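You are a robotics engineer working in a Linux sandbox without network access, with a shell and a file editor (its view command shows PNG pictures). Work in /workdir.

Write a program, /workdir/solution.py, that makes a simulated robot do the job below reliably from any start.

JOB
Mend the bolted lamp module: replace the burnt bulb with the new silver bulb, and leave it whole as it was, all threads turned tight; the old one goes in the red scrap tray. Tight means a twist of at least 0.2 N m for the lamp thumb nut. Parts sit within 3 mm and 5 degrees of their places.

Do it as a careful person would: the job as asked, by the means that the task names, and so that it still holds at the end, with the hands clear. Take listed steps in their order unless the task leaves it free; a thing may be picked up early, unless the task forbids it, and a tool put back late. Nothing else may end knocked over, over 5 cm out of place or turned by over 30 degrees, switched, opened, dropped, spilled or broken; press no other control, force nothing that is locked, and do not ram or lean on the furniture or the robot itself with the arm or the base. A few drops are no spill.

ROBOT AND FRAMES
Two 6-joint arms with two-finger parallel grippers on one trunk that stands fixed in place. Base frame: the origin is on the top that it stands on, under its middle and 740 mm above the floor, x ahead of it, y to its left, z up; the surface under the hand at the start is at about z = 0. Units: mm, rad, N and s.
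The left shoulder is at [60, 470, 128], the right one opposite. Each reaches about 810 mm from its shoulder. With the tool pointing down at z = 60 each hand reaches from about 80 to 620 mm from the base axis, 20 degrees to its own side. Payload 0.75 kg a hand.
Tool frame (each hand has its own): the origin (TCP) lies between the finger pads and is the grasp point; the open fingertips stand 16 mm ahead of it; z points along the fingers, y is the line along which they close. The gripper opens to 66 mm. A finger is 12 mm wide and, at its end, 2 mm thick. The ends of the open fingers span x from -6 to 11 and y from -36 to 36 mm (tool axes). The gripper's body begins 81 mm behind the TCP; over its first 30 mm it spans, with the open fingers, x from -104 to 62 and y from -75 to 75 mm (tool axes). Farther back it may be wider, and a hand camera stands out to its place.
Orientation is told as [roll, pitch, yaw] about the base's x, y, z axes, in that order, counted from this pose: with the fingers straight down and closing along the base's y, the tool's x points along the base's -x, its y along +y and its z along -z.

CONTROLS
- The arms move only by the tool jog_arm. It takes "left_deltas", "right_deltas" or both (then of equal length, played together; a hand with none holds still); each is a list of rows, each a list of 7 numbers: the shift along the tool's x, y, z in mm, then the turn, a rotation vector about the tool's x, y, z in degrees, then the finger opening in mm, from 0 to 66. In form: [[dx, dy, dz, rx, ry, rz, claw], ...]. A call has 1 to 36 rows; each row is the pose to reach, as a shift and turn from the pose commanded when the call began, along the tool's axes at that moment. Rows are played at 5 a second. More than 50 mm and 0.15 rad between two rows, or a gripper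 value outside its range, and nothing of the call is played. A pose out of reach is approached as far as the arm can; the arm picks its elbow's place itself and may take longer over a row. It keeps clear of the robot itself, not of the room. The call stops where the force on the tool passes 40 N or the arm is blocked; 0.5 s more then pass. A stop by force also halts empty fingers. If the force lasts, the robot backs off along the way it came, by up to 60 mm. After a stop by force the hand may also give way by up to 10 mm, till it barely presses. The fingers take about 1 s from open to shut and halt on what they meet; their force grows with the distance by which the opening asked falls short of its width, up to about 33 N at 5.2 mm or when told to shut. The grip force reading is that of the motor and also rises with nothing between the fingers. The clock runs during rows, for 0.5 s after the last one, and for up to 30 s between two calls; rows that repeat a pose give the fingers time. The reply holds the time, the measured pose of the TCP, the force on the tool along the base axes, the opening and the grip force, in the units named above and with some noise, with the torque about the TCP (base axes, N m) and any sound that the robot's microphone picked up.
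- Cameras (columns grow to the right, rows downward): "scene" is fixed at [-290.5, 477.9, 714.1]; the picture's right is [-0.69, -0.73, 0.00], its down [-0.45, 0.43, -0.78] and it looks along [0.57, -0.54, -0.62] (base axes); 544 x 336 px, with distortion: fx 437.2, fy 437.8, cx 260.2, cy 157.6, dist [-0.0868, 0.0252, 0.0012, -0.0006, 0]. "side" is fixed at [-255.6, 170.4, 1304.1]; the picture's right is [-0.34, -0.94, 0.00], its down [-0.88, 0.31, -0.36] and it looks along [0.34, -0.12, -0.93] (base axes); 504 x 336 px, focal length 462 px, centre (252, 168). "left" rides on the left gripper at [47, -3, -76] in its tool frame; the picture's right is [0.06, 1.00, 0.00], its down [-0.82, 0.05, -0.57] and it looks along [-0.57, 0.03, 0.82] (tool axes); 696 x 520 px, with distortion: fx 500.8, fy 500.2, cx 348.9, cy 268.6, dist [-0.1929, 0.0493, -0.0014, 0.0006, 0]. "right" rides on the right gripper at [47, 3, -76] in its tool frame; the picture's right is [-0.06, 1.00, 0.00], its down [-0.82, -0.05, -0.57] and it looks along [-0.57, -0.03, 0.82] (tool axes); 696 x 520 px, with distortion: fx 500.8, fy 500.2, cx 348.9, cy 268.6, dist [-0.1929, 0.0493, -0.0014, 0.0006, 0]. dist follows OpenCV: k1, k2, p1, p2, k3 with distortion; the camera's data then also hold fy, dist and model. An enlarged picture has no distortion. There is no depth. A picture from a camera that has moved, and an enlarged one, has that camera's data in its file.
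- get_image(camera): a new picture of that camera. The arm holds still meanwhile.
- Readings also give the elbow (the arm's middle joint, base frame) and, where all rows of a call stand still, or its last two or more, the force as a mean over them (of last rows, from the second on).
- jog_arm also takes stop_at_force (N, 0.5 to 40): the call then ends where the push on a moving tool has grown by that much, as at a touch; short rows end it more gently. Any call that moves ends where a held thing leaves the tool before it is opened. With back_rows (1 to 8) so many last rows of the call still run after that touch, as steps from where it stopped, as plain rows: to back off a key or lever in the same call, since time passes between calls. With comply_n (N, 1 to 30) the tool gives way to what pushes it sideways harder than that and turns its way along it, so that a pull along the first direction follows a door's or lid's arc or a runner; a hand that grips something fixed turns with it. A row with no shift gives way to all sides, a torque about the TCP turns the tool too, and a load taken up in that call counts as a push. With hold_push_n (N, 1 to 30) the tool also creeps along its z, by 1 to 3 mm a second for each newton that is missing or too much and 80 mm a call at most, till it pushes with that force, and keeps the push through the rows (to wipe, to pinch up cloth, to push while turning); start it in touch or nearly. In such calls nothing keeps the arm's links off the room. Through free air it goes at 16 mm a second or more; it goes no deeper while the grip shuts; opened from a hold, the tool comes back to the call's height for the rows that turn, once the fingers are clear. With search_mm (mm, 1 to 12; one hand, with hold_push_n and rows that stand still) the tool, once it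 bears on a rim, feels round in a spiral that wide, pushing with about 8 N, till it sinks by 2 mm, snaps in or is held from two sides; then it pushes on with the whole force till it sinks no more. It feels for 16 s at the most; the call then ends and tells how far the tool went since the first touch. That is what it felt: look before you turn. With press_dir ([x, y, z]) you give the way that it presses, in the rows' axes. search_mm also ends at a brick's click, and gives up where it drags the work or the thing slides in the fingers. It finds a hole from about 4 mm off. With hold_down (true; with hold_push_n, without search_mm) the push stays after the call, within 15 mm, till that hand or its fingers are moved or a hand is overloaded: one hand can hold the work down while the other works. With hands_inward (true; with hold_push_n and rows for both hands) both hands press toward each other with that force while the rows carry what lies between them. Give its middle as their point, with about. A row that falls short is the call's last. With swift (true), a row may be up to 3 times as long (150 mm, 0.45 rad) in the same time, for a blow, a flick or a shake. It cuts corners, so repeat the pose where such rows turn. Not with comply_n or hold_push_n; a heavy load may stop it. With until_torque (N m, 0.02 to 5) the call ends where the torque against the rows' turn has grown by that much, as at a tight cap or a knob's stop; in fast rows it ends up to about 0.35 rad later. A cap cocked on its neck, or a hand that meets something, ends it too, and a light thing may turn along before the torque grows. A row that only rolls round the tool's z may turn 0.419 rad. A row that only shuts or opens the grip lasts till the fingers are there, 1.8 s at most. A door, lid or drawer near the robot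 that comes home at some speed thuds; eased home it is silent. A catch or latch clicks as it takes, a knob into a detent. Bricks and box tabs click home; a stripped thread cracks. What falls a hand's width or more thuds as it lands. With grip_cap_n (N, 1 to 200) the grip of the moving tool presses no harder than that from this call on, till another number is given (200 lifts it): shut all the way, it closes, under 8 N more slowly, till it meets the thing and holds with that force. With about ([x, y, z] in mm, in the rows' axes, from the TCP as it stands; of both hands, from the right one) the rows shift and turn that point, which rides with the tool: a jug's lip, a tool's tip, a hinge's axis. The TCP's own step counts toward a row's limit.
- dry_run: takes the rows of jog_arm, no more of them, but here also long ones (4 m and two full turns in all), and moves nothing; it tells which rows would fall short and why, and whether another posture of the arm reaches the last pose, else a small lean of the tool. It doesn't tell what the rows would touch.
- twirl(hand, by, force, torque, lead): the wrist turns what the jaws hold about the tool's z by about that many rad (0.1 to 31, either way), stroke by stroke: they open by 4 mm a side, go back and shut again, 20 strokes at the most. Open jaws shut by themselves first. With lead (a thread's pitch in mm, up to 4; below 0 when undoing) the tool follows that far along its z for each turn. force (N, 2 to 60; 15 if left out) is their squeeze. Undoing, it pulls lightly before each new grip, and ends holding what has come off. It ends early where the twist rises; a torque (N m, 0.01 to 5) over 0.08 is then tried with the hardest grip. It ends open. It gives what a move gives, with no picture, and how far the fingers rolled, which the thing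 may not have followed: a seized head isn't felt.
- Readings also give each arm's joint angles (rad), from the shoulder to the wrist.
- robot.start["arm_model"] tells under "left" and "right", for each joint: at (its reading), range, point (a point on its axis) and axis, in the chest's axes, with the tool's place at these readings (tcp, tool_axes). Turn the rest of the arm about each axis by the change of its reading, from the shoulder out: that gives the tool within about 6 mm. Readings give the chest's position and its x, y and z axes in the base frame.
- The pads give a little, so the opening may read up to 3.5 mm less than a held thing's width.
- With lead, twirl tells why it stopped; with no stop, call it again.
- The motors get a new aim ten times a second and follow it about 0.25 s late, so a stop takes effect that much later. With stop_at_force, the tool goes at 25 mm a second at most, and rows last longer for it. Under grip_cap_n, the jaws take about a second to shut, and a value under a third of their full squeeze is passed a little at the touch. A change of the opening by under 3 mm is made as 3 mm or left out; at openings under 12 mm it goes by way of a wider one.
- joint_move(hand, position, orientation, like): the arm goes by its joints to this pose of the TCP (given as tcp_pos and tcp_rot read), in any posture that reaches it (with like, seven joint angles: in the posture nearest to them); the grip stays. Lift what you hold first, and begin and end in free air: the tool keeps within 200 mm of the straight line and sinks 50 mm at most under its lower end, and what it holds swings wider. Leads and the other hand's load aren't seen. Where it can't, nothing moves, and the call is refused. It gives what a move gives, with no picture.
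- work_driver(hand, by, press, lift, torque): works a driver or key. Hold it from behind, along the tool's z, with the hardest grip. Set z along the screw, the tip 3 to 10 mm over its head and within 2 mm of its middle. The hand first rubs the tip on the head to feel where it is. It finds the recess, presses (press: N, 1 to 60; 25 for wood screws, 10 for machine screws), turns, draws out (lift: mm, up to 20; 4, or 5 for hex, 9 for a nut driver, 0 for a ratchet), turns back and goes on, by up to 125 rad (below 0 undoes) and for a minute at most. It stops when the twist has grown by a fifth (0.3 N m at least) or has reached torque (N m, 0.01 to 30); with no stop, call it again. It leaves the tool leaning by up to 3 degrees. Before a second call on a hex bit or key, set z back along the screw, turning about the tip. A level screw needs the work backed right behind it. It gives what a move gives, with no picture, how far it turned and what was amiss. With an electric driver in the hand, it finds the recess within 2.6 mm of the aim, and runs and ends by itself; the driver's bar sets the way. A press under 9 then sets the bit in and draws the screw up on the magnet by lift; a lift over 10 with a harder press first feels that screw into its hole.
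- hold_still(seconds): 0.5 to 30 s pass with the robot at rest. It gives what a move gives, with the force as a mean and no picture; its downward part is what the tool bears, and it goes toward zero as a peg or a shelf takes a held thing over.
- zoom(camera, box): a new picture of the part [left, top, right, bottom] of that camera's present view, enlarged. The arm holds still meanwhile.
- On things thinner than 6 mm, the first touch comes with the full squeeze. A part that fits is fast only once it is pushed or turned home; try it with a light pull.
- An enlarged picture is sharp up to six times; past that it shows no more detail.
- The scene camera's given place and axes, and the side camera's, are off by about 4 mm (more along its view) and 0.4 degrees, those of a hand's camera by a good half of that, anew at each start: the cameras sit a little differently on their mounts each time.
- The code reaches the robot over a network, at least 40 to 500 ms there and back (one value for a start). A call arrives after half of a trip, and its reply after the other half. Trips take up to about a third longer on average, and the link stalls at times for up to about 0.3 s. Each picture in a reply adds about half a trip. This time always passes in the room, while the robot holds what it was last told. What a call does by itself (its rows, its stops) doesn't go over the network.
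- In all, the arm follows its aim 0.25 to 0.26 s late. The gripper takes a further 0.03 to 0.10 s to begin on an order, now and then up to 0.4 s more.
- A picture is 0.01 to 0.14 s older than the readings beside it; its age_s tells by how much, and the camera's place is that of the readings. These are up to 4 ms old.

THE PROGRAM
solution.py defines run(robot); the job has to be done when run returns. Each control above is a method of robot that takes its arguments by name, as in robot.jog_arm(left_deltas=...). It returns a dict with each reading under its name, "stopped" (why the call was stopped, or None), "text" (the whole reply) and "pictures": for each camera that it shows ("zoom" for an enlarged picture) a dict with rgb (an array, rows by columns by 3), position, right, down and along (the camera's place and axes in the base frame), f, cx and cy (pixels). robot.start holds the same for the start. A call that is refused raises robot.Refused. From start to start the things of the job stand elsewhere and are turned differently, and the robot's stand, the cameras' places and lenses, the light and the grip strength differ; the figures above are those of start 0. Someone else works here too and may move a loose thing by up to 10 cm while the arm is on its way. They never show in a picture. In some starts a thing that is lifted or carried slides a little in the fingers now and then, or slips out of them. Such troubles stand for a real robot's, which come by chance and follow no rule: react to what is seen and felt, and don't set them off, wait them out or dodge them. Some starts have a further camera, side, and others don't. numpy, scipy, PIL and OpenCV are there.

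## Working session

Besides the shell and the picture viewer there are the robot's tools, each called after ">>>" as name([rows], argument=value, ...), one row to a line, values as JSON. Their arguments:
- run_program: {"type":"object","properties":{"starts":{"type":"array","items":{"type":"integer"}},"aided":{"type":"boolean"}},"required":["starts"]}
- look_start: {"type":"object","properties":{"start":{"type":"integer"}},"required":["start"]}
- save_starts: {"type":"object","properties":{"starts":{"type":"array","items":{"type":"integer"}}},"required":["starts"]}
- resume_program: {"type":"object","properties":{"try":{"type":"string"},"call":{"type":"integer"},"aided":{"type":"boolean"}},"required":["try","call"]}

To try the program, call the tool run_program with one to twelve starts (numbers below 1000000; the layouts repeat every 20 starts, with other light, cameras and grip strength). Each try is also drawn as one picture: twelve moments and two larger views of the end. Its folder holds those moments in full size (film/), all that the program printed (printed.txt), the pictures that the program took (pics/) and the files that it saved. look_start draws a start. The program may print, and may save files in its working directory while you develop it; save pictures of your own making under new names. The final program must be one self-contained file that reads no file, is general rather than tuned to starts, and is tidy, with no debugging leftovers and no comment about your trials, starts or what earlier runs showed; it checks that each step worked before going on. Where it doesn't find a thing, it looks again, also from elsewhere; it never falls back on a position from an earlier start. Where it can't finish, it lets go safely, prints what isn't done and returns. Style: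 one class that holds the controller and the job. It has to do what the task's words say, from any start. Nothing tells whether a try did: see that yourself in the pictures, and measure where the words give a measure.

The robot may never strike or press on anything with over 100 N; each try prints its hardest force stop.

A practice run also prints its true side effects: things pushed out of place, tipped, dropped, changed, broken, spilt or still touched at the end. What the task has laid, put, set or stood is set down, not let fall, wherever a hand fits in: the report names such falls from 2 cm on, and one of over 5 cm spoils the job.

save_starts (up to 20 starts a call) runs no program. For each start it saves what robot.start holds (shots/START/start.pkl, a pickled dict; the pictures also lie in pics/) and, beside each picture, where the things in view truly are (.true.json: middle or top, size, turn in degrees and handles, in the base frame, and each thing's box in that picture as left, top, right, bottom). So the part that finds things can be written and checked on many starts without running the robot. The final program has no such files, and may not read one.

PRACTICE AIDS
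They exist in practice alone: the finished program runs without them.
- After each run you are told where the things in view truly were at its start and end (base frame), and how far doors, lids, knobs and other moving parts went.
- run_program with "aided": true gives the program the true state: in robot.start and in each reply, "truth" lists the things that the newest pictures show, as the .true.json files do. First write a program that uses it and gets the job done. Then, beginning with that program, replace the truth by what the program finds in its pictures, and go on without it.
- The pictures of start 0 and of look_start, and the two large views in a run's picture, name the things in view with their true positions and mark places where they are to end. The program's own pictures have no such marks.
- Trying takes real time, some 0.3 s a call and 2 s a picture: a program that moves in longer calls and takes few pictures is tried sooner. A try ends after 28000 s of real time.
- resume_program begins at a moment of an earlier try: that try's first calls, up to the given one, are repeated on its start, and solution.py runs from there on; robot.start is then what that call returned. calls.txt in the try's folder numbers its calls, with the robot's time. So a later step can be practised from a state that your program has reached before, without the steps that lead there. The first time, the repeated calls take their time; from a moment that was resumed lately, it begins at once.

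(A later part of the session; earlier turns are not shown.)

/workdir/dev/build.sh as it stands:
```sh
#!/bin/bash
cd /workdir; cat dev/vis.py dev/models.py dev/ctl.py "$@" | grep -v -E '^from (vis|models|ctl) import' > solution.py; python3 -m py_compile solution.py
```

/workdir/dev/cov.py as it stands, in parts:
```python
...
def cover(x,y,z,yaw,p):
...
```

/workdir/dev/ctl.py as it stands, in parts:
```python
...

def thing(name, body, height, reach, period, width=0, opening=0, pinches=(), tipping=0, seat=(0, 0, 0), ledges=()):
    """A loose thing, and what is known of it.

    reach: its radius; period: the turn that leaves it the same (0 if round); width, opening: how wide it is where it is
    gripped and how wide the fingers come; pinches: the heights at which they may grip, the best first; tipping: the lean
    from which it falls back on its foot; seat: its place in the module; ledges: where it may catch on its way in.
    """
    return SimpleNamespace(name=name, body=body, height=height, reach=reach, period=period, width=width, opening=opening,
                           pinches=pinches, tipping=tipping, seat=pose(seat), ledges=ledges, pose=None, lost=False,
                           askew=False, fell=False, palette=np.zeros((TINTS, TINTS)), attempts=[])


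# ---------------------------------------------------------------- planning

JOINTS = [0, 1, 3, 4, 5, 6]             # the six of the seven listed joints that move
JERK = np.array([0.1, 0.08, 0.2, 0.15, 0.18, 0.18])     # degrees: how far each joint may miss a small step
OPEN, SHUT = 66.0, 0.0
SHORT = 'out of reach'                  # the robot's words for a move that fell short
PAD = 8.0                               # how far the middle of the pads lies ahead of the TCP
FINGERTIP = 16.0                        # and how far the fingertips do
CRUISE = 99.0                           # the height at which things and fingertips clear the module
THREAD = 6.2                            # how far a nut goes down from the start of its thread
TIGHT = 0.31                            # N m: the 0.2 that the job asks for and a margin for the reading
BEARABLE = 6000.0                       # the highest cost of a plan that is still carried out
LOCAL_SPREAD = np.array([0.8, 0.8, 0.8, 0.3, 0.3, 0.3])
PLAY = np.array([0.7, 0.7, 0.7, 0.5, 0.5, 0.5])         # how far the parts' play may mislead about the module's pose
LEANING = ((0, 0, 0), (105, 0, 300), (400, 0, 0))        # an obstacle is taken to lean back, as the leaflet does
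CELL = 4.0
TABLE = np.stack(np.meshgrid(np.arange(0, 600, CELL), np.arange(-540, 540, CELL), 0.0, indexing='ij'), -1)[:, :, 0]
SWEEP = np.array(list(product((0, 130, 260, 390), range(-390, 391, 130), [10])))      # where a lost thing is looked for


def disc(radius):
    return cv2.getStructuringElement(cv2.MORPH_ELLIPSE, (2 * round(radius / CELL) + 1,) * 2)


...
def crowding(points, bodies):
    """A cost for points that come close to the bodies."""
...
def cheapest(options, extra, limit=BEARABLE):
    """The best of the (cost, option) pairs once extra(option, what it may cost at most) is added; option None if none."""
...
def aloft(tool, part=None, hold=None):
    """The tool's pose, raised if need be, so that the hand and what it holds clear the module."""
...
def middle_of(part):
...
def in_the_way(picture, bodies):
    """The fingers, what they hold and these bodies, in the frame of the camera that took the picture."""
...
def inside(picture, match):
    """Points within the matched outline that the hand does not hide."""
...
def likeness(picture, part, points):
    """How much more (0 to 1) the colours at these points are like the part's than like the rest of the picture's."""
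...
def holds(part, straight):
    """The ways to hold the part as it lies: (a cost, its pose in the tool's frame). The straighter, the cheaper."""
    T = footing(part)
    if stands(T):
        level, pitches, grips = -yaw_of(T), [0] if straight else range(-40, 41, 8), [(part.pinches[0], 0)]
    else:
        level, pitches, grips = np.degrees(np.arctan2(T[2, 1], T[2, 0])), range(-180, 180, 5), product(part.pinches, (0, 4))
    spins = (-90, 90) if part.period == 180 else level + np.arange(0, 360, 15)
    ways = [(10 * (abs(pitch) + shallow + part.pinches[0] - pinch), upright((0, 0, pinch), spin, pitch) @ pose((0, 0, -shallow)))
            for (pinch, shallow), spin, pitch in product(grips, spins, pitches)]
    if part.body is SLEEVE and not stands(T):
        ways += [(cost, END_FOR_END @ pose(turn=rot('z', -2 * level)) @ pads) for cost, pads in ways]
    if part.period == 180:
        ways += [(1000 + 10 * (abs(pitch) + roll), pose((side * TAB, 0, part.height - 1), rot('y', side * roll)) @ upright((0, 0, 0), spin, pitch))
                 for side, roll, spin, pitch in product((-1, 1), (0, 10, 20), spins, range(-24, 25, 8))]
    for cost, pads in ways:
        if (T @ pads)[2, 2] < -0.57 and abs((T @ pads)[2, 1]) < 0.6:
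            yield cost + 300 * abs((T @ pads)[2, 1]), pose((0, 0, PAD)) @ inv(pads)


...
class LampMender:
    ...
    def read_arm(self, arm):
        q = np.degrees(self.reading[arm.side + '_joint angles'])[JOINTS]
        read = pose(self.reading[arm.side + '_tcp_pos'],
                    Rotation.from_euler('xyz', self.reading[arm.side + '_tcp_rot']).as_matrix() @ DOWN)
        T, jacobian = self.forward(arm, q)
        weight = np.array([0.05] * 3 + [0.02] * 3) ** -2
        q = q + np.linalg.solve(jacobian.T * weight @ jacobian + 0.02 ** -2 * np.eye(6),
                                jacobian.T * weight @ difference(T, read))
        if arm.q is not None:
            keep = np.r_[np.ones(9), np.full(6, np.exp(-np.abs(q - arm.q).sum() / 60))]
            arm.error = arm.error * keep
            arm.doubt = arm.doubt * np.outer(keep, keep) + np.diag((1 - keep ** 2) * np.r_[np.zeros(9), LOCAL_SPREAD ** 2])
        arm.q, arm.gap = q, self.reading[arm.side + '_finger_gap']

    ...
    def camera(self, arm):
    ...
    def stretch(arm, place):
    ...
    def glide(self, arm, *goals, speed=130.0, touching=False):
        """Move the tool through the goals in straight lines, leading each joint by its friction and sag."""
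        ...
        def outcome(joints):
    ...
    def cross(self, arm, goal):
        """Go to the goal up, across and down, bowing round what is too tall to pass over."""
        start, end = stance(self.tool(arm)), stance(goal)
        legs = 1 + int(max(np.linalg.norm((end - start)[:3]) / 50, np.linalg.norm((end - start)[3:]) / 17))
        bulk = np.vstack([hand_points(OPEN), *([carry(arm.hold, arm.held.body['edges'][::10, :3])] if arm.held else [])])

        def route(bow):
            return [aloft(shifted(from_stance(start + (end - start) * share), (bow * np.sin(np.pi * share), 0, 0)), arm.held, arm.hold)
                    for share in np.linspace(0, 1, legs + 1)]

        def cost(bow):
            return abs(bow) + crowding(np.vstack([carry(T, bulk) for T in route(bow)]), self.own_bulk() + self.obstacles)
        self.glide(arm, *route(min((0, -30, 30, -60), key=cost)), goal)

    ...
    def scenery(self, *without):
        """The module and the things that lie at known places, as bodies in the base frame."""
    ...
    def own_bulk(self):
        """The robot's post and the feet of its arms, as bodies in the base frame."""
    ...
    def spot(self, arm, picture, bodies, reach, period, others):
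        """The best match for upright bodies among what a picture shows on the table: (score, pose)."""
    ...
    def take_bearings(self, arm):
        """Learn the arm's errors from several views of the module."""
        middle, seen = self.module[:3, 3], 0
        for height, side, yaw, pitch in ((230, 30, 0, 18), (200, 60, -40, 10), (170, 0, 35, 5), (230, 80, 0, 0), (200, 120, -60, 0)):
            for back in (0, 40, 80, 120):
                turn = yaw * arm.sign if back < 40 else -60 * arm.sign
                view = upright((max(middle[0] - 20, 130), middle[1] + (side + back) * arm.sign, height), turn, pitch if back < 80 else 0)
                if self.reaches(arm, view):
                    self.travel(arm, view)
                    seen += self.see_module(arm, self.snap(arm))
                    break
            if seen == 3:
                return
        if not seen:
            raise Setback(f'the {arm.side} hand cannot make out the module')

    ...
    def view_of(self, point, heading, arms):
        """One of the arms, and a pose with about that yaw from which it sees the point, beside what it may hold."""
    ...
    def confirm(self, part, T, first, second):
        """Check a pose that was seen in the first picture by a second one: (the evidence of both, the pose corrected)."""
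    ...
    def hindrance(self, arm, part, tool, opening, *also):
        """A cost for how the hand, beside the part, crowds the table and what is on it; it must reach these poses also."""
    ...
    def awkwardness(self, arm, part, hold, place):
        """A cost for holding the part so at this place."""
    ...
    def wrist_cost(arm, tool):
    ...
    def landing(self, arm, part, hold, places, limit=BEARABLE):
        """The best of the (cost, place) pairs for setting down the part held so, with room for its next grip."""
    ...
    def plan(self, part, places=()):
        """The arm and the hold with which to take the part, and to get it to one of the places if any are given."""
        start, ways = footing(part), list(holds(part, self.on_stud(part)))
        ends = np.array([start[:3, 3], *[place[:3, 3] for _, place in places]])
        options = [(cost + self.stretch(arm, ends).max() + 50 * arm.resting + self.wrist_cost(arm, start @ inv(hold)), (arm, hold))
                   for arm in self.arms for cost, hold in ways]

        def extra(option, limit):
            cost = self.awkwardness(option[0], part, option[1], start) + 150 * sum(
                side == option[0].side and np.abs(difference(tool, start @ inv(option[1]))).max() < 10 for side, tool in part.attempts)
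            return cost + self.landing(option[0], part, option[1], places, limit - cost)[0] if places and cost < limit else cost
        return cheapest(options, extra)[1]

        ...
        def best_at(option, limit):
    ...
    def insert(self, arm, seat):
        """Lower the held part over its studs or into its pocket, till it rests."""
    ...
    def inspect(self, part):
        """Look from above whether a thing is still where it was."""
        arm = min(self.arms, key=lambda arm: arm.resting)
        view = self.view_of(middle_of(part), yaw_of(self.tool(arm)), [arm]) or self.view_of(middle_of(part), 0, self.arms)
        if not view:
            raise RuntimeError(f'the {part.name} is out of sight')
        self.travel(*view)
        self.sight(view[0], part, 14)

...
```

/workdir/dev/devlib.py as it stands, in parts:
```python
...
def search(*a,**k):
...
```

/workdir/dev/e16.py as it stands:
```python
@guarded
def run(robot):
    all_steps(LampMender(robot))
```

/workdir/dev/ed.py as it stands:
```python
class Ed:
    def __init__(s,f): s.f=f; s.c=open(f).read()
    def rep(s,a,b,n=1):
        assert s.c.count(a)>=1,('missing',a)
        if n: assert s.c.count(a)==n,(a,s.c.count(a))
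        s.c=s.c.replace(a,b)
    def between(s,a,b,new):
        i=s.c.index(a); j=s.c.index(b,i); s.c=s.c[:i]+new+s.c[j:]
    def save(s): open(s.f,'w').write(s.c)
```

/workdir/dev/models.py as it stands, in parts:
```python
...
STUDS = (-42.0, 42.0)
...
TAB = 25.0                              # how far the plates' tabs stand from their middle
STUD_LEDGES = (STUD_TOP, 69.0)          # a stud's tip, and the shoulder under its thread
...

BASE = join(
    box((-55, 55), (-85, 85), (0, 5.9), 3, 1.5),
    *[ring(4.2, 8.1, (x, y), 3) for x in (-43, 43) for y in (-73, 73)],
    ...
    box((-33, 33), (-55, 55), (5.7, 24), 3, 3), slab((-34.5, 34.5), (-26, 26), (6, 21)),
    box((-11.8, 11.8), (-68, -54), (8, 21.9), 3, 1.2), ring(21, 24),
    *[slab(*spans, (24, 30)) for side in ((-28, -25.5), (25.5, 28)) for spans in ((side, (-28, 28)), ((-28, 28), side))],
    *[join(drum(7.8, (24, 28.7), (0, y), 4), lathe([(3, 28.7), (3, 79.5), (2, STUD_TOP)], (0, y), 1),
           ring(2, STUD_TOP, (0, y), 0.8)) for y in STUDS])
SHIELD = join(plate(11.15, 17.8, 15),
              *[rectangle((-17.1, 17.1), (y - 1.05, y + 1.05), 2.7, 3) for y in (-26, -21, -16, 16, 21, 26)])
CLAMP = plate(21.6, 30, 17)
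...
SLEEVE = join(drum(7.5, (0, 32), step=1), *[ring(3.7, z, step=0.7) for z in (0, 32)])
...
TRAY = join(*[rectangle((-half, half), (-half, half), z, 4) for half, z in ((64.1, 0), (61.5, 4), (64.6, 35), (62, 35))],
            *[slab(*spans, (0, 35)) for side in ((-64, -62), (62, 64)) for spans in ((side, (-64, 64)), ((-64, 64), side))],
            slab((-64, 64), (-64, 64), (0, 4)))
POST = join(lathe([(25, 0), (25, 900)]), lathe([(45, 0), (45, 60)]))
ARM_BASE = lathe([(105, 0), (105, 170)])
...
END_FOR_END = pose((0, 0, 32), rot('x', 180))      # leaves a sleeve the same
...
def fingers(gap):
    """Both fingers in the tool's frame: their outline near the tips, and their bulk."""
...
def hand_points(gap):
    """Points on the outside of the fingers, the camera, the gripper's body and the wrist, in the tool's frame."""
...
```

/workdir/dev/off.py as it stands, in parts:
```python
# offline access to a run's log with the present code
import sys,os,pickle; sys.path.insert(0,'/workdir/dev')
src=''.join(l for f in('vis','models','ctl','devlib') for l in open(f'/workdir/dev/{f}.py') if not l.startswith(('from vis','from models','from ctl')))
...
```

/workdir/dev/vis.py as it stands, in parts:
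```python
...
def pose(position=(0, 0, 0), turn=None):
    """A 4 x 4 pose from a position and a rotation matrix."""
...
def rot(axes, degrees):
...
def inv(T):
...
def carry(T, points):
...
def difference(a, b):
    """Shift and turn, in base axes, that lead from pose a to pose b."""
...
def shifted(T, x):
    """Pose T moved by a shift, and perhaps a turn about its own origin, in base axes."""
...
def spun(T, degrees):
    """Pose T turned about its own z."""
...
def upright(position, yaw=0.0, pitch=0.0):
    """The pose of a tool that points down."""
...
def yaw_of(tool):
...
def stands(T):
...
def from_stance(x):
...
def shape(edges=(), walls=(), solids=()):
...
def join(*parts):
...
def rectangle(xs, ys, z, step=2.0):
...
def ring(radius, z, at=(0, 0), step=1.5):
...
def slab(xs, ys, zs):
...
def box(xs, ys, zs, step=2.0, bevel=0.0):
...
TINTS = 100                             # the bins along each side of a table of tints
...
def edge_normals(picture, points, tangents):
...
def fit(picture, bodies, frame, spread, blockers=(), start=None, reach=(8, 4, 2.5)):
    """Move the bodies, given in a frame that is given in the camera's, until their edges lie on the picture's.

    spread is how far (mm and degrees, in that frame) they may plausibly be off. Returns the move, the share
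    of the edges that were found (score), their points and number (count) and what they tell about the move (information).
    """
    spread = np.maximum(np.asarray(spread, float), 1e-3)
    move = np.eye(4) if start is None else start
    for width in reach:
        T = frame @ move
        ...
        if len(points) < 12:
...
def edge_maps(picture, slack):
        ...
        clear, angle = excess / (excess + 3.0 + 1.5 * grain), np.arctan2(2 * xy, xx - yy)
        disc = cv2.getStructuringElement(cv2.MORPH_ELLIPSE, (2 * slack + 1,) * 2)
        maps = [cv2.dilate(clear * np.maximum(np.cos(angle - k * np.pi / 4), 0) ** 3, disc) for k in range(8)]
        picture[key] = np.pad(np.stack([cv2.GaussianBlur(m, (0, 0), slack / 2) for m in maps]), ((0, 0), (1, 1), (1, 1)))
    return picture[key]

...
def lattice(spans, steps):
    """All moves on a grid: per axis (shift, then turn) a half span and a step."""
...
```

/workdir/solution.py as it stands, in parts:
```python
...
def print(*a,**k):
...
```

```bash
cd /workdir; dev/build.sh; awk 'length>120{n++} END{print n, NR}' solution.py; awk 'length>120{print FILENAME":"FNR": "$0}' dev/vis.py dev/models.py dev/ctl.py | cut -c1-200; python3 - <<'EOF'
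import ast,re,collections
src=open('/workdir/solution.py').read(); t=ast.parse(src)
names=collections.Counter(re.findall(r'[A-Za-z_]\w*',src))
for n in ast.walk(t):
    if isinstance(n,(ast.FunctionDef,ast.ClassDef)) and names[n.name]<2: print('unused def',n.name)
    if isinstance(n,ast.Name) and isinstance(n.ctx,ast.Store) and names[n.id]<2: print('unused name',n.id)
    if isinstance(n,ast.alias) and names[n.asname or n.name]<2: print('unused import',n.name)
for f in ast.walk(t):
    if isinstance(f,ast.FunctionDef):
        st={n.id for n in ast.walk(f) if isinstance(n,ast.Name) and isinstance(n.ctx,ast.Store)}|{a.arg for a in f.args.args}
        ld={n.id for n in ast.walk(f) if isinstance(n,ast.Name) and isinstance(n.ctx,ast.Load)}
        u=st-ld-{'_','self'}
        if u: print(f.name,u)
EOF
```

```text
55 1684
dev/vis.py:263:             edges.append(np.c_[x + radius * c, y + radius * s, z, slope * c, slope * s, 1 + 0 * a][np.abs(cosine) < 0.9])
dev/vis.py:313:     of the edges that were found (score), their points and number (count) and what they tell about the move (information).
dev/vis.py:354:         picture[key] = np.pad(np.stack([cv2.GaussianBlur(m, (0, 0), slack / 2) for m in maps]), ((0, 0), (1, 1), (1, 1)))
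dev/vis.py:379:         turns = np.float32(frame[:3, :3] @ Rotation.from_rotvec(chunk[:, 3:], degrees=True).as_matrix()).transpose(0, 2, 1)
dev/vis.py:380:         pixels, normals = edge_normals(picture, np.float32(local) @ turns + np.float32(carry(frame, chunk[:, :3]))[:, None],
dev/vis.py:408:         rows, columns = (np.clip(np.rint(pixels[:, 1 - k, None] + slides) + 1, 0, maps.shape[k + 1] - 1).astype(int) for k in (0, 1))
dev/vis.py:411:         found.append(((scores.max() - scores.mean()) * len(points) ** 0.25, shifted(T, (slides[column] / scale, slides[row] / scale, 0))))
dev/models.py:15:     return join(shape(box((-26, 26), (-53, 53), (0, 2.7))['edges']), ring(hole, 2.7), *[ring(4.05, 2.7, (0, y)) for y in STUDS],
dev/models.py:27:     *[slab(*spans, (24, 30)) for side in ((-28, -25.5), (25.5, 28)) for spans in ((side, (-28, 28)), ((-28, 28), side))],
dev/models.py:38: TRAY = join(*[rectangle((-half, half), (-half, half), z, 4) for half, z in ((64.1, 0), (61.5, 4), (64.6, 35), (62, 35))],
dev/models.py:39:             *[slab(*spans, (0, 35)) for side in ((-64, -62), (62, 64)) for spans in ((side, (-64, 64)), ((-64, 64), side))],
dev/models.py:56:         bump = [(16 + 11.5 * np.cos(a), y, -50 + 11.5 * np.sin(a)) for a in np.arange(12) * np.pi / 6 for y in (5.5, 27)]
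dev/models.py:69:     finger = [(x, gap / 2 + 1.5 + 0.46 * up, 16 - up) for up in range(0, 67, 6) for x in (-1.5 - 0.37 * up, 8.5 + 0.25 * up)]
dev/models.py:71:             *[(x, y, -100) for x in (-25, 25) for y in (40, 75)], *[(x, 32, z) for x in (-32, 32) for z in (-190, -240)]]
dev/ctl.py:9:     gripped and how wide the fingers come; pinches: the heights at which they may grip, the best first; tipping: the lean
dev/ctl.py:12:     return SimpleNamespace(name=name, body=body, height=height, reach=reach, period=period, width=width, opening=opening,
dev/ctl.py:57:     """The best of the (cost, option) pairs once extra(option, what it may cost at most) is added; option None if none."""
dev/ctl.py:107:     return (match.score - 0.3) * np.sqrt(match.count) * min(1, 0.3 + likeness(picture, part, inside(picture, match)).mean())
dev/ctl.py:124:         level, pitches, grips = np.degrees(np.arctan2(T[2, 1], T[2, 0])), range(-180, 180, 5), product(part.pinches, (0, 4))
dev/ctl.py:126:     ways = [(10 * (abs(pitch) + shallow + part.pinches[0] - pinch), upright((0, 0, pinch), spin, pitch) @ pose((0, 0, -shallow)))
dev/ctl.py:131:         ways += [(1000 + 10 * (abs(pitch) + roll), pose((side * TAB, 0, part.height - 1), rot('y', side * roll)) @ upright((0, 0, 0), spin, pitch))
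dev/ctl.py:174:         self.nuts = [thing('thumb nut', NUT, 22, 13, 0, 25.4, 40, (17, 13), 16, (0, y, 67.7), STUD_LEDGES[:1]) for y in STUDS]
dev/ctl.py:176:         self.sleeves = [thing('spacer sleeve', SLEEVE, 32, 8, 0, 15, 32, (24,), 16, (0, y, 33), STUD_LEDGES) for y in STUDS]
dev/ctl.py:234:             arm.doubt = arm.doubt * np.outer(keep, keep) + np.diag((1 - keep ** 2) * np.r_[np.zeros(9), LOCAL_SPREAD ** 2])
dev/ctl.py:296:         return np.array([0, 0.164, 0.066, 0, 0, 0]) * lever, np.array([0.18, 0.17 + 0.115 * abs(lever[1]), 0.46, 0.2, 0.26, 0.24])
dev/ctl.py:371:             _, change = min((outcome(joints) for joints in product((0, 1), repeat=6) if any(joints)), key=lambda pair: pair[0])
dev/ctl.py:386:         bulk = np.vstack([hand_points(OPEN), *([carry(arm.hold, arm.held.body['edges'][::10, :3])] if arm.held else [])])
dev/ctl.py:389:             return [aloft(shifted(from_stance(start + (end - start) * share), (bow * np.sin(np.pi * share), 0, 0)), arm.held, arm.hold)
dev/ctl.py:393:             return abs(bow) + crowding(np.vstack([carry(T, bulk) for T in route(bow)]), self.own_bulk() + self.obstacles)
dev/ctl.py:415:         return [(POST, pose(np.mean([arm.error[6:9] for arm in self.arms], axis=0))), *[(ARM_BASE, pose(foot)) for foot in feet]]
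dev/ctl.py:420:         picture.update(view=inv(self.camera(arm)), hand=[(fingers(round(arm.gap)), inv(arm.mount)), *held], table=arm.table_colour)
dev/ctl.py:444:         bodies, blockers = [(BASE, pose())] + [(part.body, part.seat) for part in parts], in_the_way(picture, self.scenery(*parts)[1:])
dev/ctl.py:446:             match = search(picture, bodies, frame, lattice((4, 4, 0, 0, 0, 0), np.ones(6)), (3, 3, 3, 1, 1, 1), blockers, tries=2)
dev/ctl.py:454:         information = exact.information / 9 + bool(parts) * np.linalg.inv(np.linalg.inv(match.information / 9 + 1e-4 * np.eye(6)) + np.diag(PLAY ** 2))
dev/ctl.py:489:         match = search(picture, bodies, picture['view'] @ frame, moves, spread, in_the_way(picture, self.scenery(part)), tries=3)
dev/ctl.py:568:         for height, side, yaw, pitch in ((230, 30, 0, 18), (200, 60, -40, 10), (170, 0, 35, 5), (230, 80, 0, 0), (200, 120, -60, 0)):
dev/ctl.py:571:                 view = upright((max(middle[0] - 20, 130), middle[1] + (side + back) * arm.sign, height), turn, pitch if back < 80 else 0)
dev/ctl.py:590:                 score, found = self.spot(arm, picture, [(part.body, pose())], part.reach, part.period, self.scenery(part))
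dev/ctl.py:622:         """Where, on the table or on something known, the picture shows the colours of a lost thing; the likeliest first."""
dev/ctl.py:660:                 match = fit(picture, [(part.body, centre)], T @ inv(centre), np.full(6, 20), blockers, reach=(10, 6, 4, 2.5, 2.5))
dev/ctl.py:666:             if all(np.linalg.norm((T - other)[:3] @ (0, 0, 15, 1)) + np.linalg.norm((T - other)[:3, 3]) > 8 for other in distinct):
dev/ctl.py:671:         """Check a pose that was seen in the first picture by a second one: (the evidence of both, the pose corrected)."""
dev/ctl.py:704:             best = max([best, *[self.confirm(part, T, picture, other) for T in sightings + obvious for other in earlier]],
dev/ctl.py:720:         """A cost for how the hand, beside the part, crowds the table and what is on it; it must reach these poses also."""
dev/ctl.py:744:         return cheapest([(cost + self.wrist_cost(arm, place @ inv(hold)), place) for cost, place in places], extra, limit)
dev/ctl.py:751:         return [(300 * (turn == part.period == 180), spun(self.module @ part.seat, turn)) for turn in range(0, 360, part.period or 15)]
dev/ctl.py:757:         options = [(cost + self.stretch(arm, ends).max() + 50 * arm.resting + self.wrist_cost(arm, start @ inv(hold)), (arm, hold))
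dev/ctl.py:762:                 side == option[0].side and np.abs(difference(tool, start @ inv(option[1]))).max() < 10 for side, tool in part.attempts)
dev/ctl.py:763:             return cost + self.landing(option[0], part, option[1], places, limit - cost)[0] if places and cost < limit else cost
dev/ctl.py:783:         remoteness = np.linalg.norm(spots - home, axis=2) + 3 * np.maximum(self.stretch(self.arms[int(home[1] < 0)], spots) - 480, 0)
dev/ctl.py:798:                 places += [(10 * lean + 600 * (lean > part.tipping), pose(spot, rot('z', turn)) @ leaning) for turn in turns]
dev/ctl.py:800:         option = cheapest(sorted(options, key=lambda pair: pair[0])[:200:8 if sideways else 1], lambda *a: best_at(*a)[0])[1]
dev/ctl.py:856:         option = cheapest(options, lambda option, _: sum(self.hindrance(option[0], part, T, SHUT) for T in option[1]))[1]
dev/ctl.py:1099:         view = self.view_of(middle_of(part), yaw_of(self.tool(arm)), [arm]) or self.view_of(middle_of(part), 0, self.arms)
dev/ctl.py:1168:                 *[(f'put a {part.name} in its place', self.install, part) for part in (self.new_bulb, *self.cover[:-2])],
unused def run
unused def __init__
```

```bash
cd /workdir; cp dev/vis.py dev/old/vis_033.py; cp dev/models.py dev/old/models_033.py; cp dev/ctl.py dev/old/ctl_033.py; cat > /tmp/p2.py <<'EOF'
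import sys; sys.path.insert(0,'/workdir/dev')
from ed import Ed
e=Ed('/workdir/dev/vis.py')
e.c='''"""Mend the bolted lamp module: take it apart, scrap the burnt bulb, and build it up again with the new one.

The arms' readings are some millimetres and degrees off, so every step goes by the hand cameras: the edges of the
known shapes are fitted to each picture. That tells where the things lie, how they sit in the fingers and, from the
fixed module, where the hand truly is. A thing that slips or is moved is looked for and taken up again as it lies.
Units are mm and degrees; poses are 4 x 4 matrices in the base frame unless told otherwise.
"""
'''+e.c
e.rep("""            edges.append(np.c_[x + radius * c, y + radius * s, z, slope * c, slope * s, 1 + 0 * a][np.abs(cosine) < 0.9])
""","""            limb = np.c_[x + radius * c, y + radius * s, z, slope * c, slope * s, 1 + 0 * a]
            edges.append(limb[np.abs(cosine) < 0.9])
""")
e.rep("""    spread is how far (mm and degrees, in that frame) they may plausibly be off. Returns the move, the share
    of the edges that were found (score), their points and number (count) and what they tell about the move (information).
""","""    spread is how far (in that frame) they may plausibly be off. Returns the move, the share of the edges that were
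    found (score), their points and number (count) and what they tell about the move (information).
""")
e.rep("""        disc = cv2.getStructuringElement(cv2.MORPH_ELLIPSE, (2 * slack + 1,) * 2)
        maps = [cv2.dilate(clear * np.maximum(np.cos(angle - k * np.pi / 4), 0) ** 3, disc) for k in range(8)]
        picture[key] = np.pad(np.stack([cv2.GaussianBlur(m, (0, 0), slack / 2) for m in maps]), ((0, 0), (1, 1), (1, 1)))
""","""        kernel = cv2.getStructuringElement(cv2.MORPH_ELLIPSE, (2 * slack + 1,) * 2)
        maps = [cv2.dilate(clear * np.maximum(np.cos(angle - k * np.pi / 4), 0) ** 3, kernel) for k in range(8)]
        picture[key] = np.stack([np.pad(cv2.GaussianBlur(m, (0, 0), slack / 2), 1) for m in maps])
""")
e.rep("""        turns = np.float32(frame[:3, :3] @ Rotation.from_rotvec(chunk[:, 3:], degrees=True).as_matrix()).transpose(0, 2, 1)
        pixels, normals = edge_normals(picture, np.float32(local) @ turns + np.float32(carry(frame, chunk[:, :3]))[:, None],
                                       np.float32(heading) @ turns)
""","""        turns = frame[:3, :3] @ Rotation.from_rotvec(chunk[:, 3:], degrees=True).as_matrix()
        turns, shifts = np.float32(turns).transpose(0, 2, 1), np.float32(carry(frame, chunk[:, :3]))[:, None]
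        pixels, normals = edge_normals(picture, np.float32(local) @ turns + shifts, np.float32(heading) @ turns)
""")
e.rep("""        rows, columns = (np.clip(np.rint(pixels[:, 1 - k, None] + slides) + 1, 0, maps.shape[k + 1] - 1).astype(int) for k in (0, 1))
""","""        rows, columns = (np.clip(np.rint(pixels[:, 1 - k, None] + slides) + 1, 0, maps.shape[k + 1] - 1).astype(int)
                         for k in (0, 1))
""")
e.rep("""        found.append(((scores.max() - scores.mean()) * len(points) ** 0.25, shifted(T, (slides[column] / scale, slides[row] / scale, 0))))
""","""        merit = (scores.max() - scores.mean()) * len(points) ** 0.25
        found.append((merit, shifted(T, (slides[column] / scale, slides[row] / scale, 0))))
""")
e.save()

e=Ed('/workdir/dev/models.py')
e.rep("""    return join(shape(box((-26, 26), (-53, 53), (0, 2.7))['edges']), ring(hole, 2.7), *[ring(4.05, 2.7, (0, y)) for y in STUDS],
""","""    return join(shape(box((-26, 26), (-53, 53), (0, 2.7))['edges']),
                ring(hole, 2.7), *[ring(4.05, 2.7, (0, y)) for y in STUDS],
""")
e.rep('''BASE = join(
''','''def fence(inner, outer, zs):
    """Four walls round a square."""
    span = (-outer, outer)
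    return join(*[slab(*spans, zs) for side in ((-outer, -inner), (inner, outer))
                  for spans in ((side, span), (span, side))])


BASE = join(
''')
e.rep("""ring(21, 24),
    *[slab(*spans, (24, 30)) for side in ((-28, -25.5), (25.5, 28)) for spans in ((side, (-28, 28)), ((-28, 28), side))],
""","""ring(21, 24), fence(25.5, 28, (24, 30)),
""")
e.between("TRAY = join(","POST = ","""TRAY = join(*[rectangle((-half, half), (-half, half), z, 4)
              for half, z in ((64.1, 0), (61.5, 4), (64.6, 35), (62, 35))],
            fence(62, 64, (0, 35)), slab((-64, 64), (-64, 64), (0, 4)))
""")
e.rep("""        bump = [(16 + 11.5 * np.cos(a), y, -50 + 11.5 * np.sin(a)) for a in np.arange(12) * np.pi / 6 for y in (5.5, 27)]
""","""        bump = [(16 + 11.5 * np.cos(a), y, -50 + 11.5 * np.sin(a))
                for a in np.arange(12) * np.pi / 6 for y in (5.5, 27)]
""")
e.rep("""    finger = [(x, gap / 2 + 1.5 + 0.46 * up, 16 - up) for up in range(0, 67, 6) for x in (-1.5 - 0.37 * up, 8.5 + 0.25 * up)]
""","""    finger = [(x, gap / 2 + 1.5 + 0.46 * up, 16 - up)
              for up in range(0, 67, 6) for x in (-1.5 - 0.37 * up, 8.5 + 0.25 * up)]
""")
e.rep("""for y in (40, 75)], *[(x, 32, z)""","""for y in (40, 75)],
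            *[(x, 32, z)""")
e.save()

e=Ed('/workdir/dev/ctl.py')
e.between('''def thing(''','''

# ---------------------------------------------------------------- planning''','''def thing(name, body, height, reach, period, width=0, opening=0, pinches=(), tipping=0, seat=(0, 0, 0), ledges=()):
    """A loose thing, and what is known of it.

    reach: its radius; period: the turn that leaves it the same (0 if round); width, opening: how wide it is where it
    is gripped and how wide the fingers come; pinches: the heights at which they may grip, the best first; tipping: the
    lean from which it falls back on its foot; seat: its place in the module; ledges: where it may catch on its way in.
    """
    return SimpleNamespace(name=name, body=body, height=height, reach=reach, period=period, width=width,
                           opening=opening, pinches=pinches, tipping=tipping, seat=pose(seat), ledges=ledges, pose=None,
                           lost=False, askew=False, fell=False, palette=np.zeros((TINTS, TINTS)), attempts=[])
''')
e.between("JOINTS = ","\n\ndef disc(",'''JOINTS = [0, 1, 3, 4, 5, 6]             # the six of the seven listed joints that move
JERK = np.array([0.1, 0.08, 0.2, 0.15, 0.18, 0.18])         # how far each joint may miss a small step
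OPEN, SHUT = 66.0, 0.0
SHORT = 'out of reach'                  # the robot's words for a move that fell short
PAD = 8.0                               # how far the middle of the pads lies ahead of the TCP
FINGERTIP = 16.0                        # and how far the fingertips do
CRUISE = 99.0                           # the height at which things and fingertips clear the module
THREAD = 6.2                            # how far a nut goes down from the start of its thread
TIGHT = 0.31                            # N m: the 0.2 that the job asks for and a margin for the reading
BEARABLE = 6000.0                       # the highest cost of a plan that is still carried out
LOCAL_SPREAD = np.array([0.8, 0.8, 0.8, 0.3, 0.3, 0.3])     # the part of the tool's error that changes with posture
PLAY = np.array([0.7, 0.7, 0.7, 0.5, 0.5, 0.5])             # how far the parts may sit off their places in the module
LEANING = ((0, 0, 0), (105, 0, 300), (400, 0, 0))           # an obstacle is taken to lean back, as the leaflet does
CELL = 4.0
TABLE = np.stack(np.meshgrid(np.arange(0, 600, CELL), np.arange(-540, 540, CELL), 0.0, indexing='ij'), -1)[:, :, 0]
SWEEP = np.array(list(product(range(0, 391, 130), range(-390, 391, 130), [10])))    # where lost things are looked for
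''')
e.rep('''"""The best of the (cost, option) pairs once extra(option, what it may cost at most) is added; option None if none."""''',
      '''"""The best of the (cost, option) pairs once extra(option, the most it may cost) is added; or (limit, None)."""''')
e.rep("""    return (match.score - 0.3) * np.sqrt(match.count) * min(1, 0.3 + likeness(picture, part, inside(picture, match)).mean())
""","""    alike = likeness(picture, part, inside(picture, match)).mean()
    return (match.score - 0.3) * np.sqrt(match.count) * min(1, 0.3 + alike)
""")
e.between("""        level, pitches, grips = np.degrees(np.arctan2(T[2, 1]""","""    for cost, pads in ways:
        if (T @ pads)""","""        level, pitches = np.degrees(np.arctan2(T[2, 1], T[2, 0])), range(-180, 180, 5)
        grips = product(part.pinches, (0, 4))
    spins = (-90, 90) if part.period == 180 else level + np.arange(0, 360, 15)
    ways = [(10 * (abs(pitch) + shallow + part.pinches[0] - pinch),
             upright((0, 0, pinch), spin, pitch) @ pose((0, 0, -shallow)))
            for (pinch, shallow), spin, pitch in product(grips, spins, pitches)]
    if part.body is SLEEVE and not stands(T):
        ways += [(cost, END_FOR_END @ pose(turn=rot('z', -2 * level)) @ pads) for cost, pads in ways]
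    if part.period == 180:
        ways += [(1000 + 10 * (abs(pitch) + roll),
                  pose((side * TAB, 0, part.height - 1), rot('y', side * roll)) @ upright((0, 0, 0), spin, pitch))
                 for side, roll, spin, pitch in product((-1, 1), (0, 10, 20), spins, range(-24, 25, 8))]
""")
e.rep("""(0, y, 67.7), STUD_LEDGES[:1]) for y in STUDS]""","""(0, y, 67.7), STUD_LEDGES[:1])
                     for y in STUDS]""")
e.rep("""(0, y, 33), STUD_LEDGES) for y in STUDS]""","""(0, y, 33), STUD_LEDGES)
                        for y in STUDS]""")
e.rep("""            arm.error = arm.error * keep
            arm.doubt = arm.doubt * np.outer(keep, keep) + np.diag((1 - keep ** 2) * np.r_[np.zeros(9), LOCAL_SPREAD ** 2])
""","""            fresh = (1 - keep ** 2) * np.r_[np.zeros(9), LOCAL_SPREAD ** 2]
            arm.error, arm.doubt = arm.error * keep, arm.doubt * np.outer(keep, keep) + np.diag(fresh)
""")
e.rep("""        return np.array([0, 0.164, 0.066, 0, 0, 0]) * lever, np.array([0.18, 0.17 + 0.115 * abs(lever[1]), 0.46, 0.2, 0.26, 0.24])
""","""        return (np.array([0, 0.164, 0.066, 0, 0, 0]) * lever,
                np.array([0.18, 0.17 + 0.115 * abs(lever[1]), 0.46, 0.2, 0.26, 0.24]))
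""")
e.rep("""            _, change = min((outcome(joints) for joints in product((0, 1), repeat=6) if any(joints)), key=lambda pair: pair[0])
""","""            outcomes = [outcome(joints) for joints in product((0, 1), repeat=6) if any(joints)]
            change = min(outcomes, key=lambda pair: pair[0])[1]
""")
e.between("""        bulk = np.vstack([hand_points(OPEN), *(""","""        self.glide(arm, *route(""","""        load = [carry(arm.hold, arm.held.body['edges'][::10, :3])] if arm.held else []
        bulk = np.vstack([hand_points(OPEN), *load])

        def route(bow):
            stances = [start + (end - start) * share + (bow * np.sin(np.pi * share), 0, 0, 0, 0, 0)
                       for share in np.linspace(0, 1, legs + 1)]
            return [aloft(from_stance(x), arm.held, arm.hold) for x in stances]

        def cost(bow):
            swept = np.vstack([carry(T, bulk) for T in route(bow)])
            return abs(bow) + crowding(swept, self.own_bulk() + self.obstacles)
""")
e.rep("""        return [(POST, pose(np.mean([arm.error[6:9] for arm in self.arms], axis=0))), *[(ARM_BASE, pose(foot)) for foot in feet]]
""","""        middle = np.mean([arm.error[6:9] for arm in self.arms], axis=0)
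        return [(POST, pose(middle)), *[(ARM_BASE, pose(foot)) for foot in feet]]
""")
e.rep("""        picture.update(view=inv(self.camera(arm)), hand=[(fingers(round(arm.gap)), inv(arm.mount)), *held], table=arm.table_colour)
""","""        hand = [(fingers(round(arm.gap)), inv(arm.mount)), *held]
        picture.update(view=inv(self.camera(arm)), hand=hand, table=arm.table_colour)
""")
e.rep("""        bodies, blockers = [(BASE, pose())] + [(part.body, part.seat) for part in parts], in_the_way(picture, self.scenery(*parts)[1:])
""","""        bodies = [(BASE, pose())] + [(part.body, part.seat) for part in parts]
        blockers = in_the_way(picture, self.scenery(*parts)[1:])
""")
e.rep("""            match = search(picture, bodies, frame, lattice((4, 4, 0, 0, 0, 0), np.ones(6)), (3, 3, 3, 1, 1, 1), blockers, tries=2)
""","""            match = search(picture, bodies, frame, lattice((4, 4, 0, 0, 0, 0), np.ones(6)),
                           (3, 3, 3, 1, 1, 1), blockers, tries=2)
""")
e.rep("""        information = exact.information / 9 + bool(parts) * np.linalg.inv(np.linalg.inv(match.information / 9 + 1e-4 * np.eye(6)) + np.diag(PLAY ** 2))
""","""        doubt = np.linalg.inv(match.information / 9 + 1e-4 * np.eye(6)) + np.diag(PLAY ** 2)
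        information = exact.information / 9 + bool(parts) * np.linalg.inv(doubt)
""")
e.rep("""        match = search(picture, bodies, picture['view'] @ frame, moves, spread, in_the_way(picture, self.scenery(part)), tries=3)
""","""        blockers = in_the_way(picture, self.scenery(part))
        match = search(picture, bodies, picture['view'] @ frame, moves, spread, blockers, tries=3)
""")
e.rep("""        for height, side, yaw, pitch in ((230, 30, 0, 18), (200, 60, -40, 10), (170, 0, 35, 5), (230, 80, 0, 0), (200, 120, -60, 0)):
""","""        views = (230, 30, 0, 18), (200, 60, -40, 10), (170, 0, 35, 5), (230, 80, 0, 0), (200, 120, -60, 0)
        for height, side, yaw, pitch in views:
""")
e.rep("""                turn = yaw * arm.sign if back < 40 else -60 * arm.sign
                view = upright((max(middle[0] - 20, 130), middle[1] + (side + back) * arm.sign, height), turn, pitch if back < 80 else 0)
""","""                place = max(middle[0] - 20, 130), middle[1] + (side + back) * arm.sign, height
                view = upright(place, (yaw if back < 40 else -60) * arm.sign, pitch if back < 80 else 0)
""")
e.rep("""                score, found = self.spot(arm, picture, [(part.body, pose())], part.reach, part.period, self.scenery(part))
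""","""                bodies = [(part.body, pose())]
                score, found = self.spot(arm, picture, bodies, part.reach, part.period, self.scenery(part))
""")
e.rep('''"""Where, on the table or on something known, the picture shows the colours of a lost thing; the likeliest first."""''',
      '''"""Where, on the table or on something known, the picture shows a lost thing's colours; the best first."""''')
e.rep("""                match = fit(picture, [(part.body, centre)], T @ inv(centre), np.full(6, 20), blockers, reach=(10, 6, 4, 2.5, 2.5))
""","""                match = fit(picture, [(part.body, centre)], T @ inv(centre), np.full(6, 20), blockers,
                            reach=(10, 6, 4, 2.5, 2.5))
""")
e.rep("""            if all(np.linalg.norm((T - other)[:3] @ (0, 0, 15, 1)) + np.linalg.norm((T - other)[:3, 3]) > 8 for other in distinct):
""","""            if all(np.linalg.norm((T - other)[:3] @ (0, 0, 15, 1)) + np.linalg.norm((T - other)[:3, 3]) > 8
                   for other in distinct):
""")
e.rep('''"""Check a pose that was seen in the first picture by a second one: (the evidence of both, the pose corrected)."""''',
      '''"""Check a pose seen in the first picture by the second: (the evidence of both, the pose corrected)."""''')
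e.rep("""            best = max([best, *[self.confirm(part, T, picture, other) for T in sightings + obvious for other in earlier]],
                       key=lambda pair: pair[0])
""","""            checked = [self.confirm(part, T, picture, other) for T in sightings + obvious for other in earlier]
            best = max([best, *checked], key=lambda pair: pair[0])
""")
e.rep('''"""A cost for how the hand, beside the part, crowds the table and what is on it; it must reach these poses also."""''',
      '''"""A cost for how the hand, beside the part, crowds the table and all else; it must also reach these poses."""''')
e.rep("""        return cheapest([(cost + self.wrist_cost(arm, place @ inv(hold)), place) for cost, place in places], extra, limit)
""","""        options = [(cost + self.wrist_cost(arm, place @ inv(hold)), place) for cost, place in places]
        return cheapest(options, extra, limit)
""")
e.rep("""        return [(300 * (turn == part.period == 180), spun(self.module @ part.seat, turn)) for turn in range(0, 360, part.period or 15)]
""","""        return [(300 * (turn == part.period == 180), spun(self.module @ part.seat, turn))
                for turn in range(0, 360, part.period or 15)]
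""")
e.between("""        options = [(cost + self.stretch(arm, ends).max()""","""        return cheapest(options, extra)[1]""","""        options = [(cost + self.stretch(arm, ends).max() + 50 * arm.resting + self.wrist_cost(arm, start @ inv(hold)),
                    (arm, hold)) for arm in self.arms for cost, hold in ways]

        def extra(option, limit):
            arm, hold = option
            failures = sum(side == arm.side and np.abs(difference(tool, start @ inv(hold))).max() < 10
                           for side, tool in part.attempts)
            cost = self.awkwardness(arm, part, hold, start) + 150 * failures
            return cost + self.landing(arm, part, hold, places, limit - cost)[0] if places and cost < limit else cost
""")
e.rep("""        remoteness = np.linalg.norm(spots - home, axis=2) + 3 * np.maximum(self.stretch(self.arms[int(home[1] < 0)], spots) - 480, 0)
""","""        strain = np.maximum(self.stretch(self.arms[int(home[1] < 0)], spots) - 480, 0)
        remoteness = np.linalg.norm(spots - home, axis=2) + 3 * strain
""")
e.rep("""pose(spot, rot('z', turn)) @ leaning) for turn in turns]""","""pose(spot, rot('z', turn)) @ leaning)
                           for turn in turns]""")
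e.rep("""        option = cheapest(sorted(options, key=lambda pair: pair[0])[:200:8 if sideways else 1], lambda *a: best_at(*a)[0])[1]
""","""        shortlist = sorted(options, key=lambda pair: pair[0])[:200:8 if sideways else 1]
        option = cheapest(shortlist, lambda option, limit: best_at(option, limit)[0])[1]
""")
e.rep("""        option = cheapest(options, lambda option, _: sum(self.hindrance(option[0], part, T, SHUT) for T in option[1]))[1]
        if option:
            arm, (start, *_, end) = option
""","""        push = cheapest(options, lambda push, _: sum(self.hindrance(push[0], part, T, SHUT) for T in push[1]))[1]
        if push:
            arm, (start, *_, end) = push
""")
e.rep("""        arm = min(self.arms, key=lambda arm: arm.resting)
        view = self.view_of(middle_of(part), yaw_of(self.tool(arm)), [arm]) or self.view_of(middle_of(part), 0, self.arms)
""","""        arm, middle = min(self.arms, key=lambda arm: arm.resting), middle_of(part)
        view = self.view_of(middle, yaw_of(self.tool(arm)), [arm]) or self.view_of(middle, 0, self.arms)
""")
e.rep("""self.install, part) for part in (self.new_bulb, *self.cover[:-2])],""","""self.install, part)
                  for part in (self.new_bulb, *self.cover[:-2])],""")
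e.save()
EOF
python3 /tmp/p2.py && dev/build.sh && awk 'length>120{print FNR": "$0}' solution.py; python3 - <<'EOF'
import numpy as np
def load(v,m):
    g={}; exec(open(v).read()+''.join(l for l in open(m) if not l.startswith('from vis')),g); return g
a=load('/workdir/dev/vis.py','/workdir/dev/models.py'); b=load('/workdir/dev/old/vis_033.py','/workdir/dev/old/models_033.py')
for k in 'BASE TRAY SHIELD CLAMP'.split():
    print(k,np.array_equal(a[k]['edges'],b[k]['edges']),len(a[k]['solids'])==len(b[k]['solids']) and all(np.array_equal(x,y) for x,y in zip(a[k]['solids'],b[k]['solids'])))
EOF
dev/build.sh dev/devlib.py dev/e16.py
```

```text
BASE True True
TRAY True True
SHIELD True True
CLAMP True True
```

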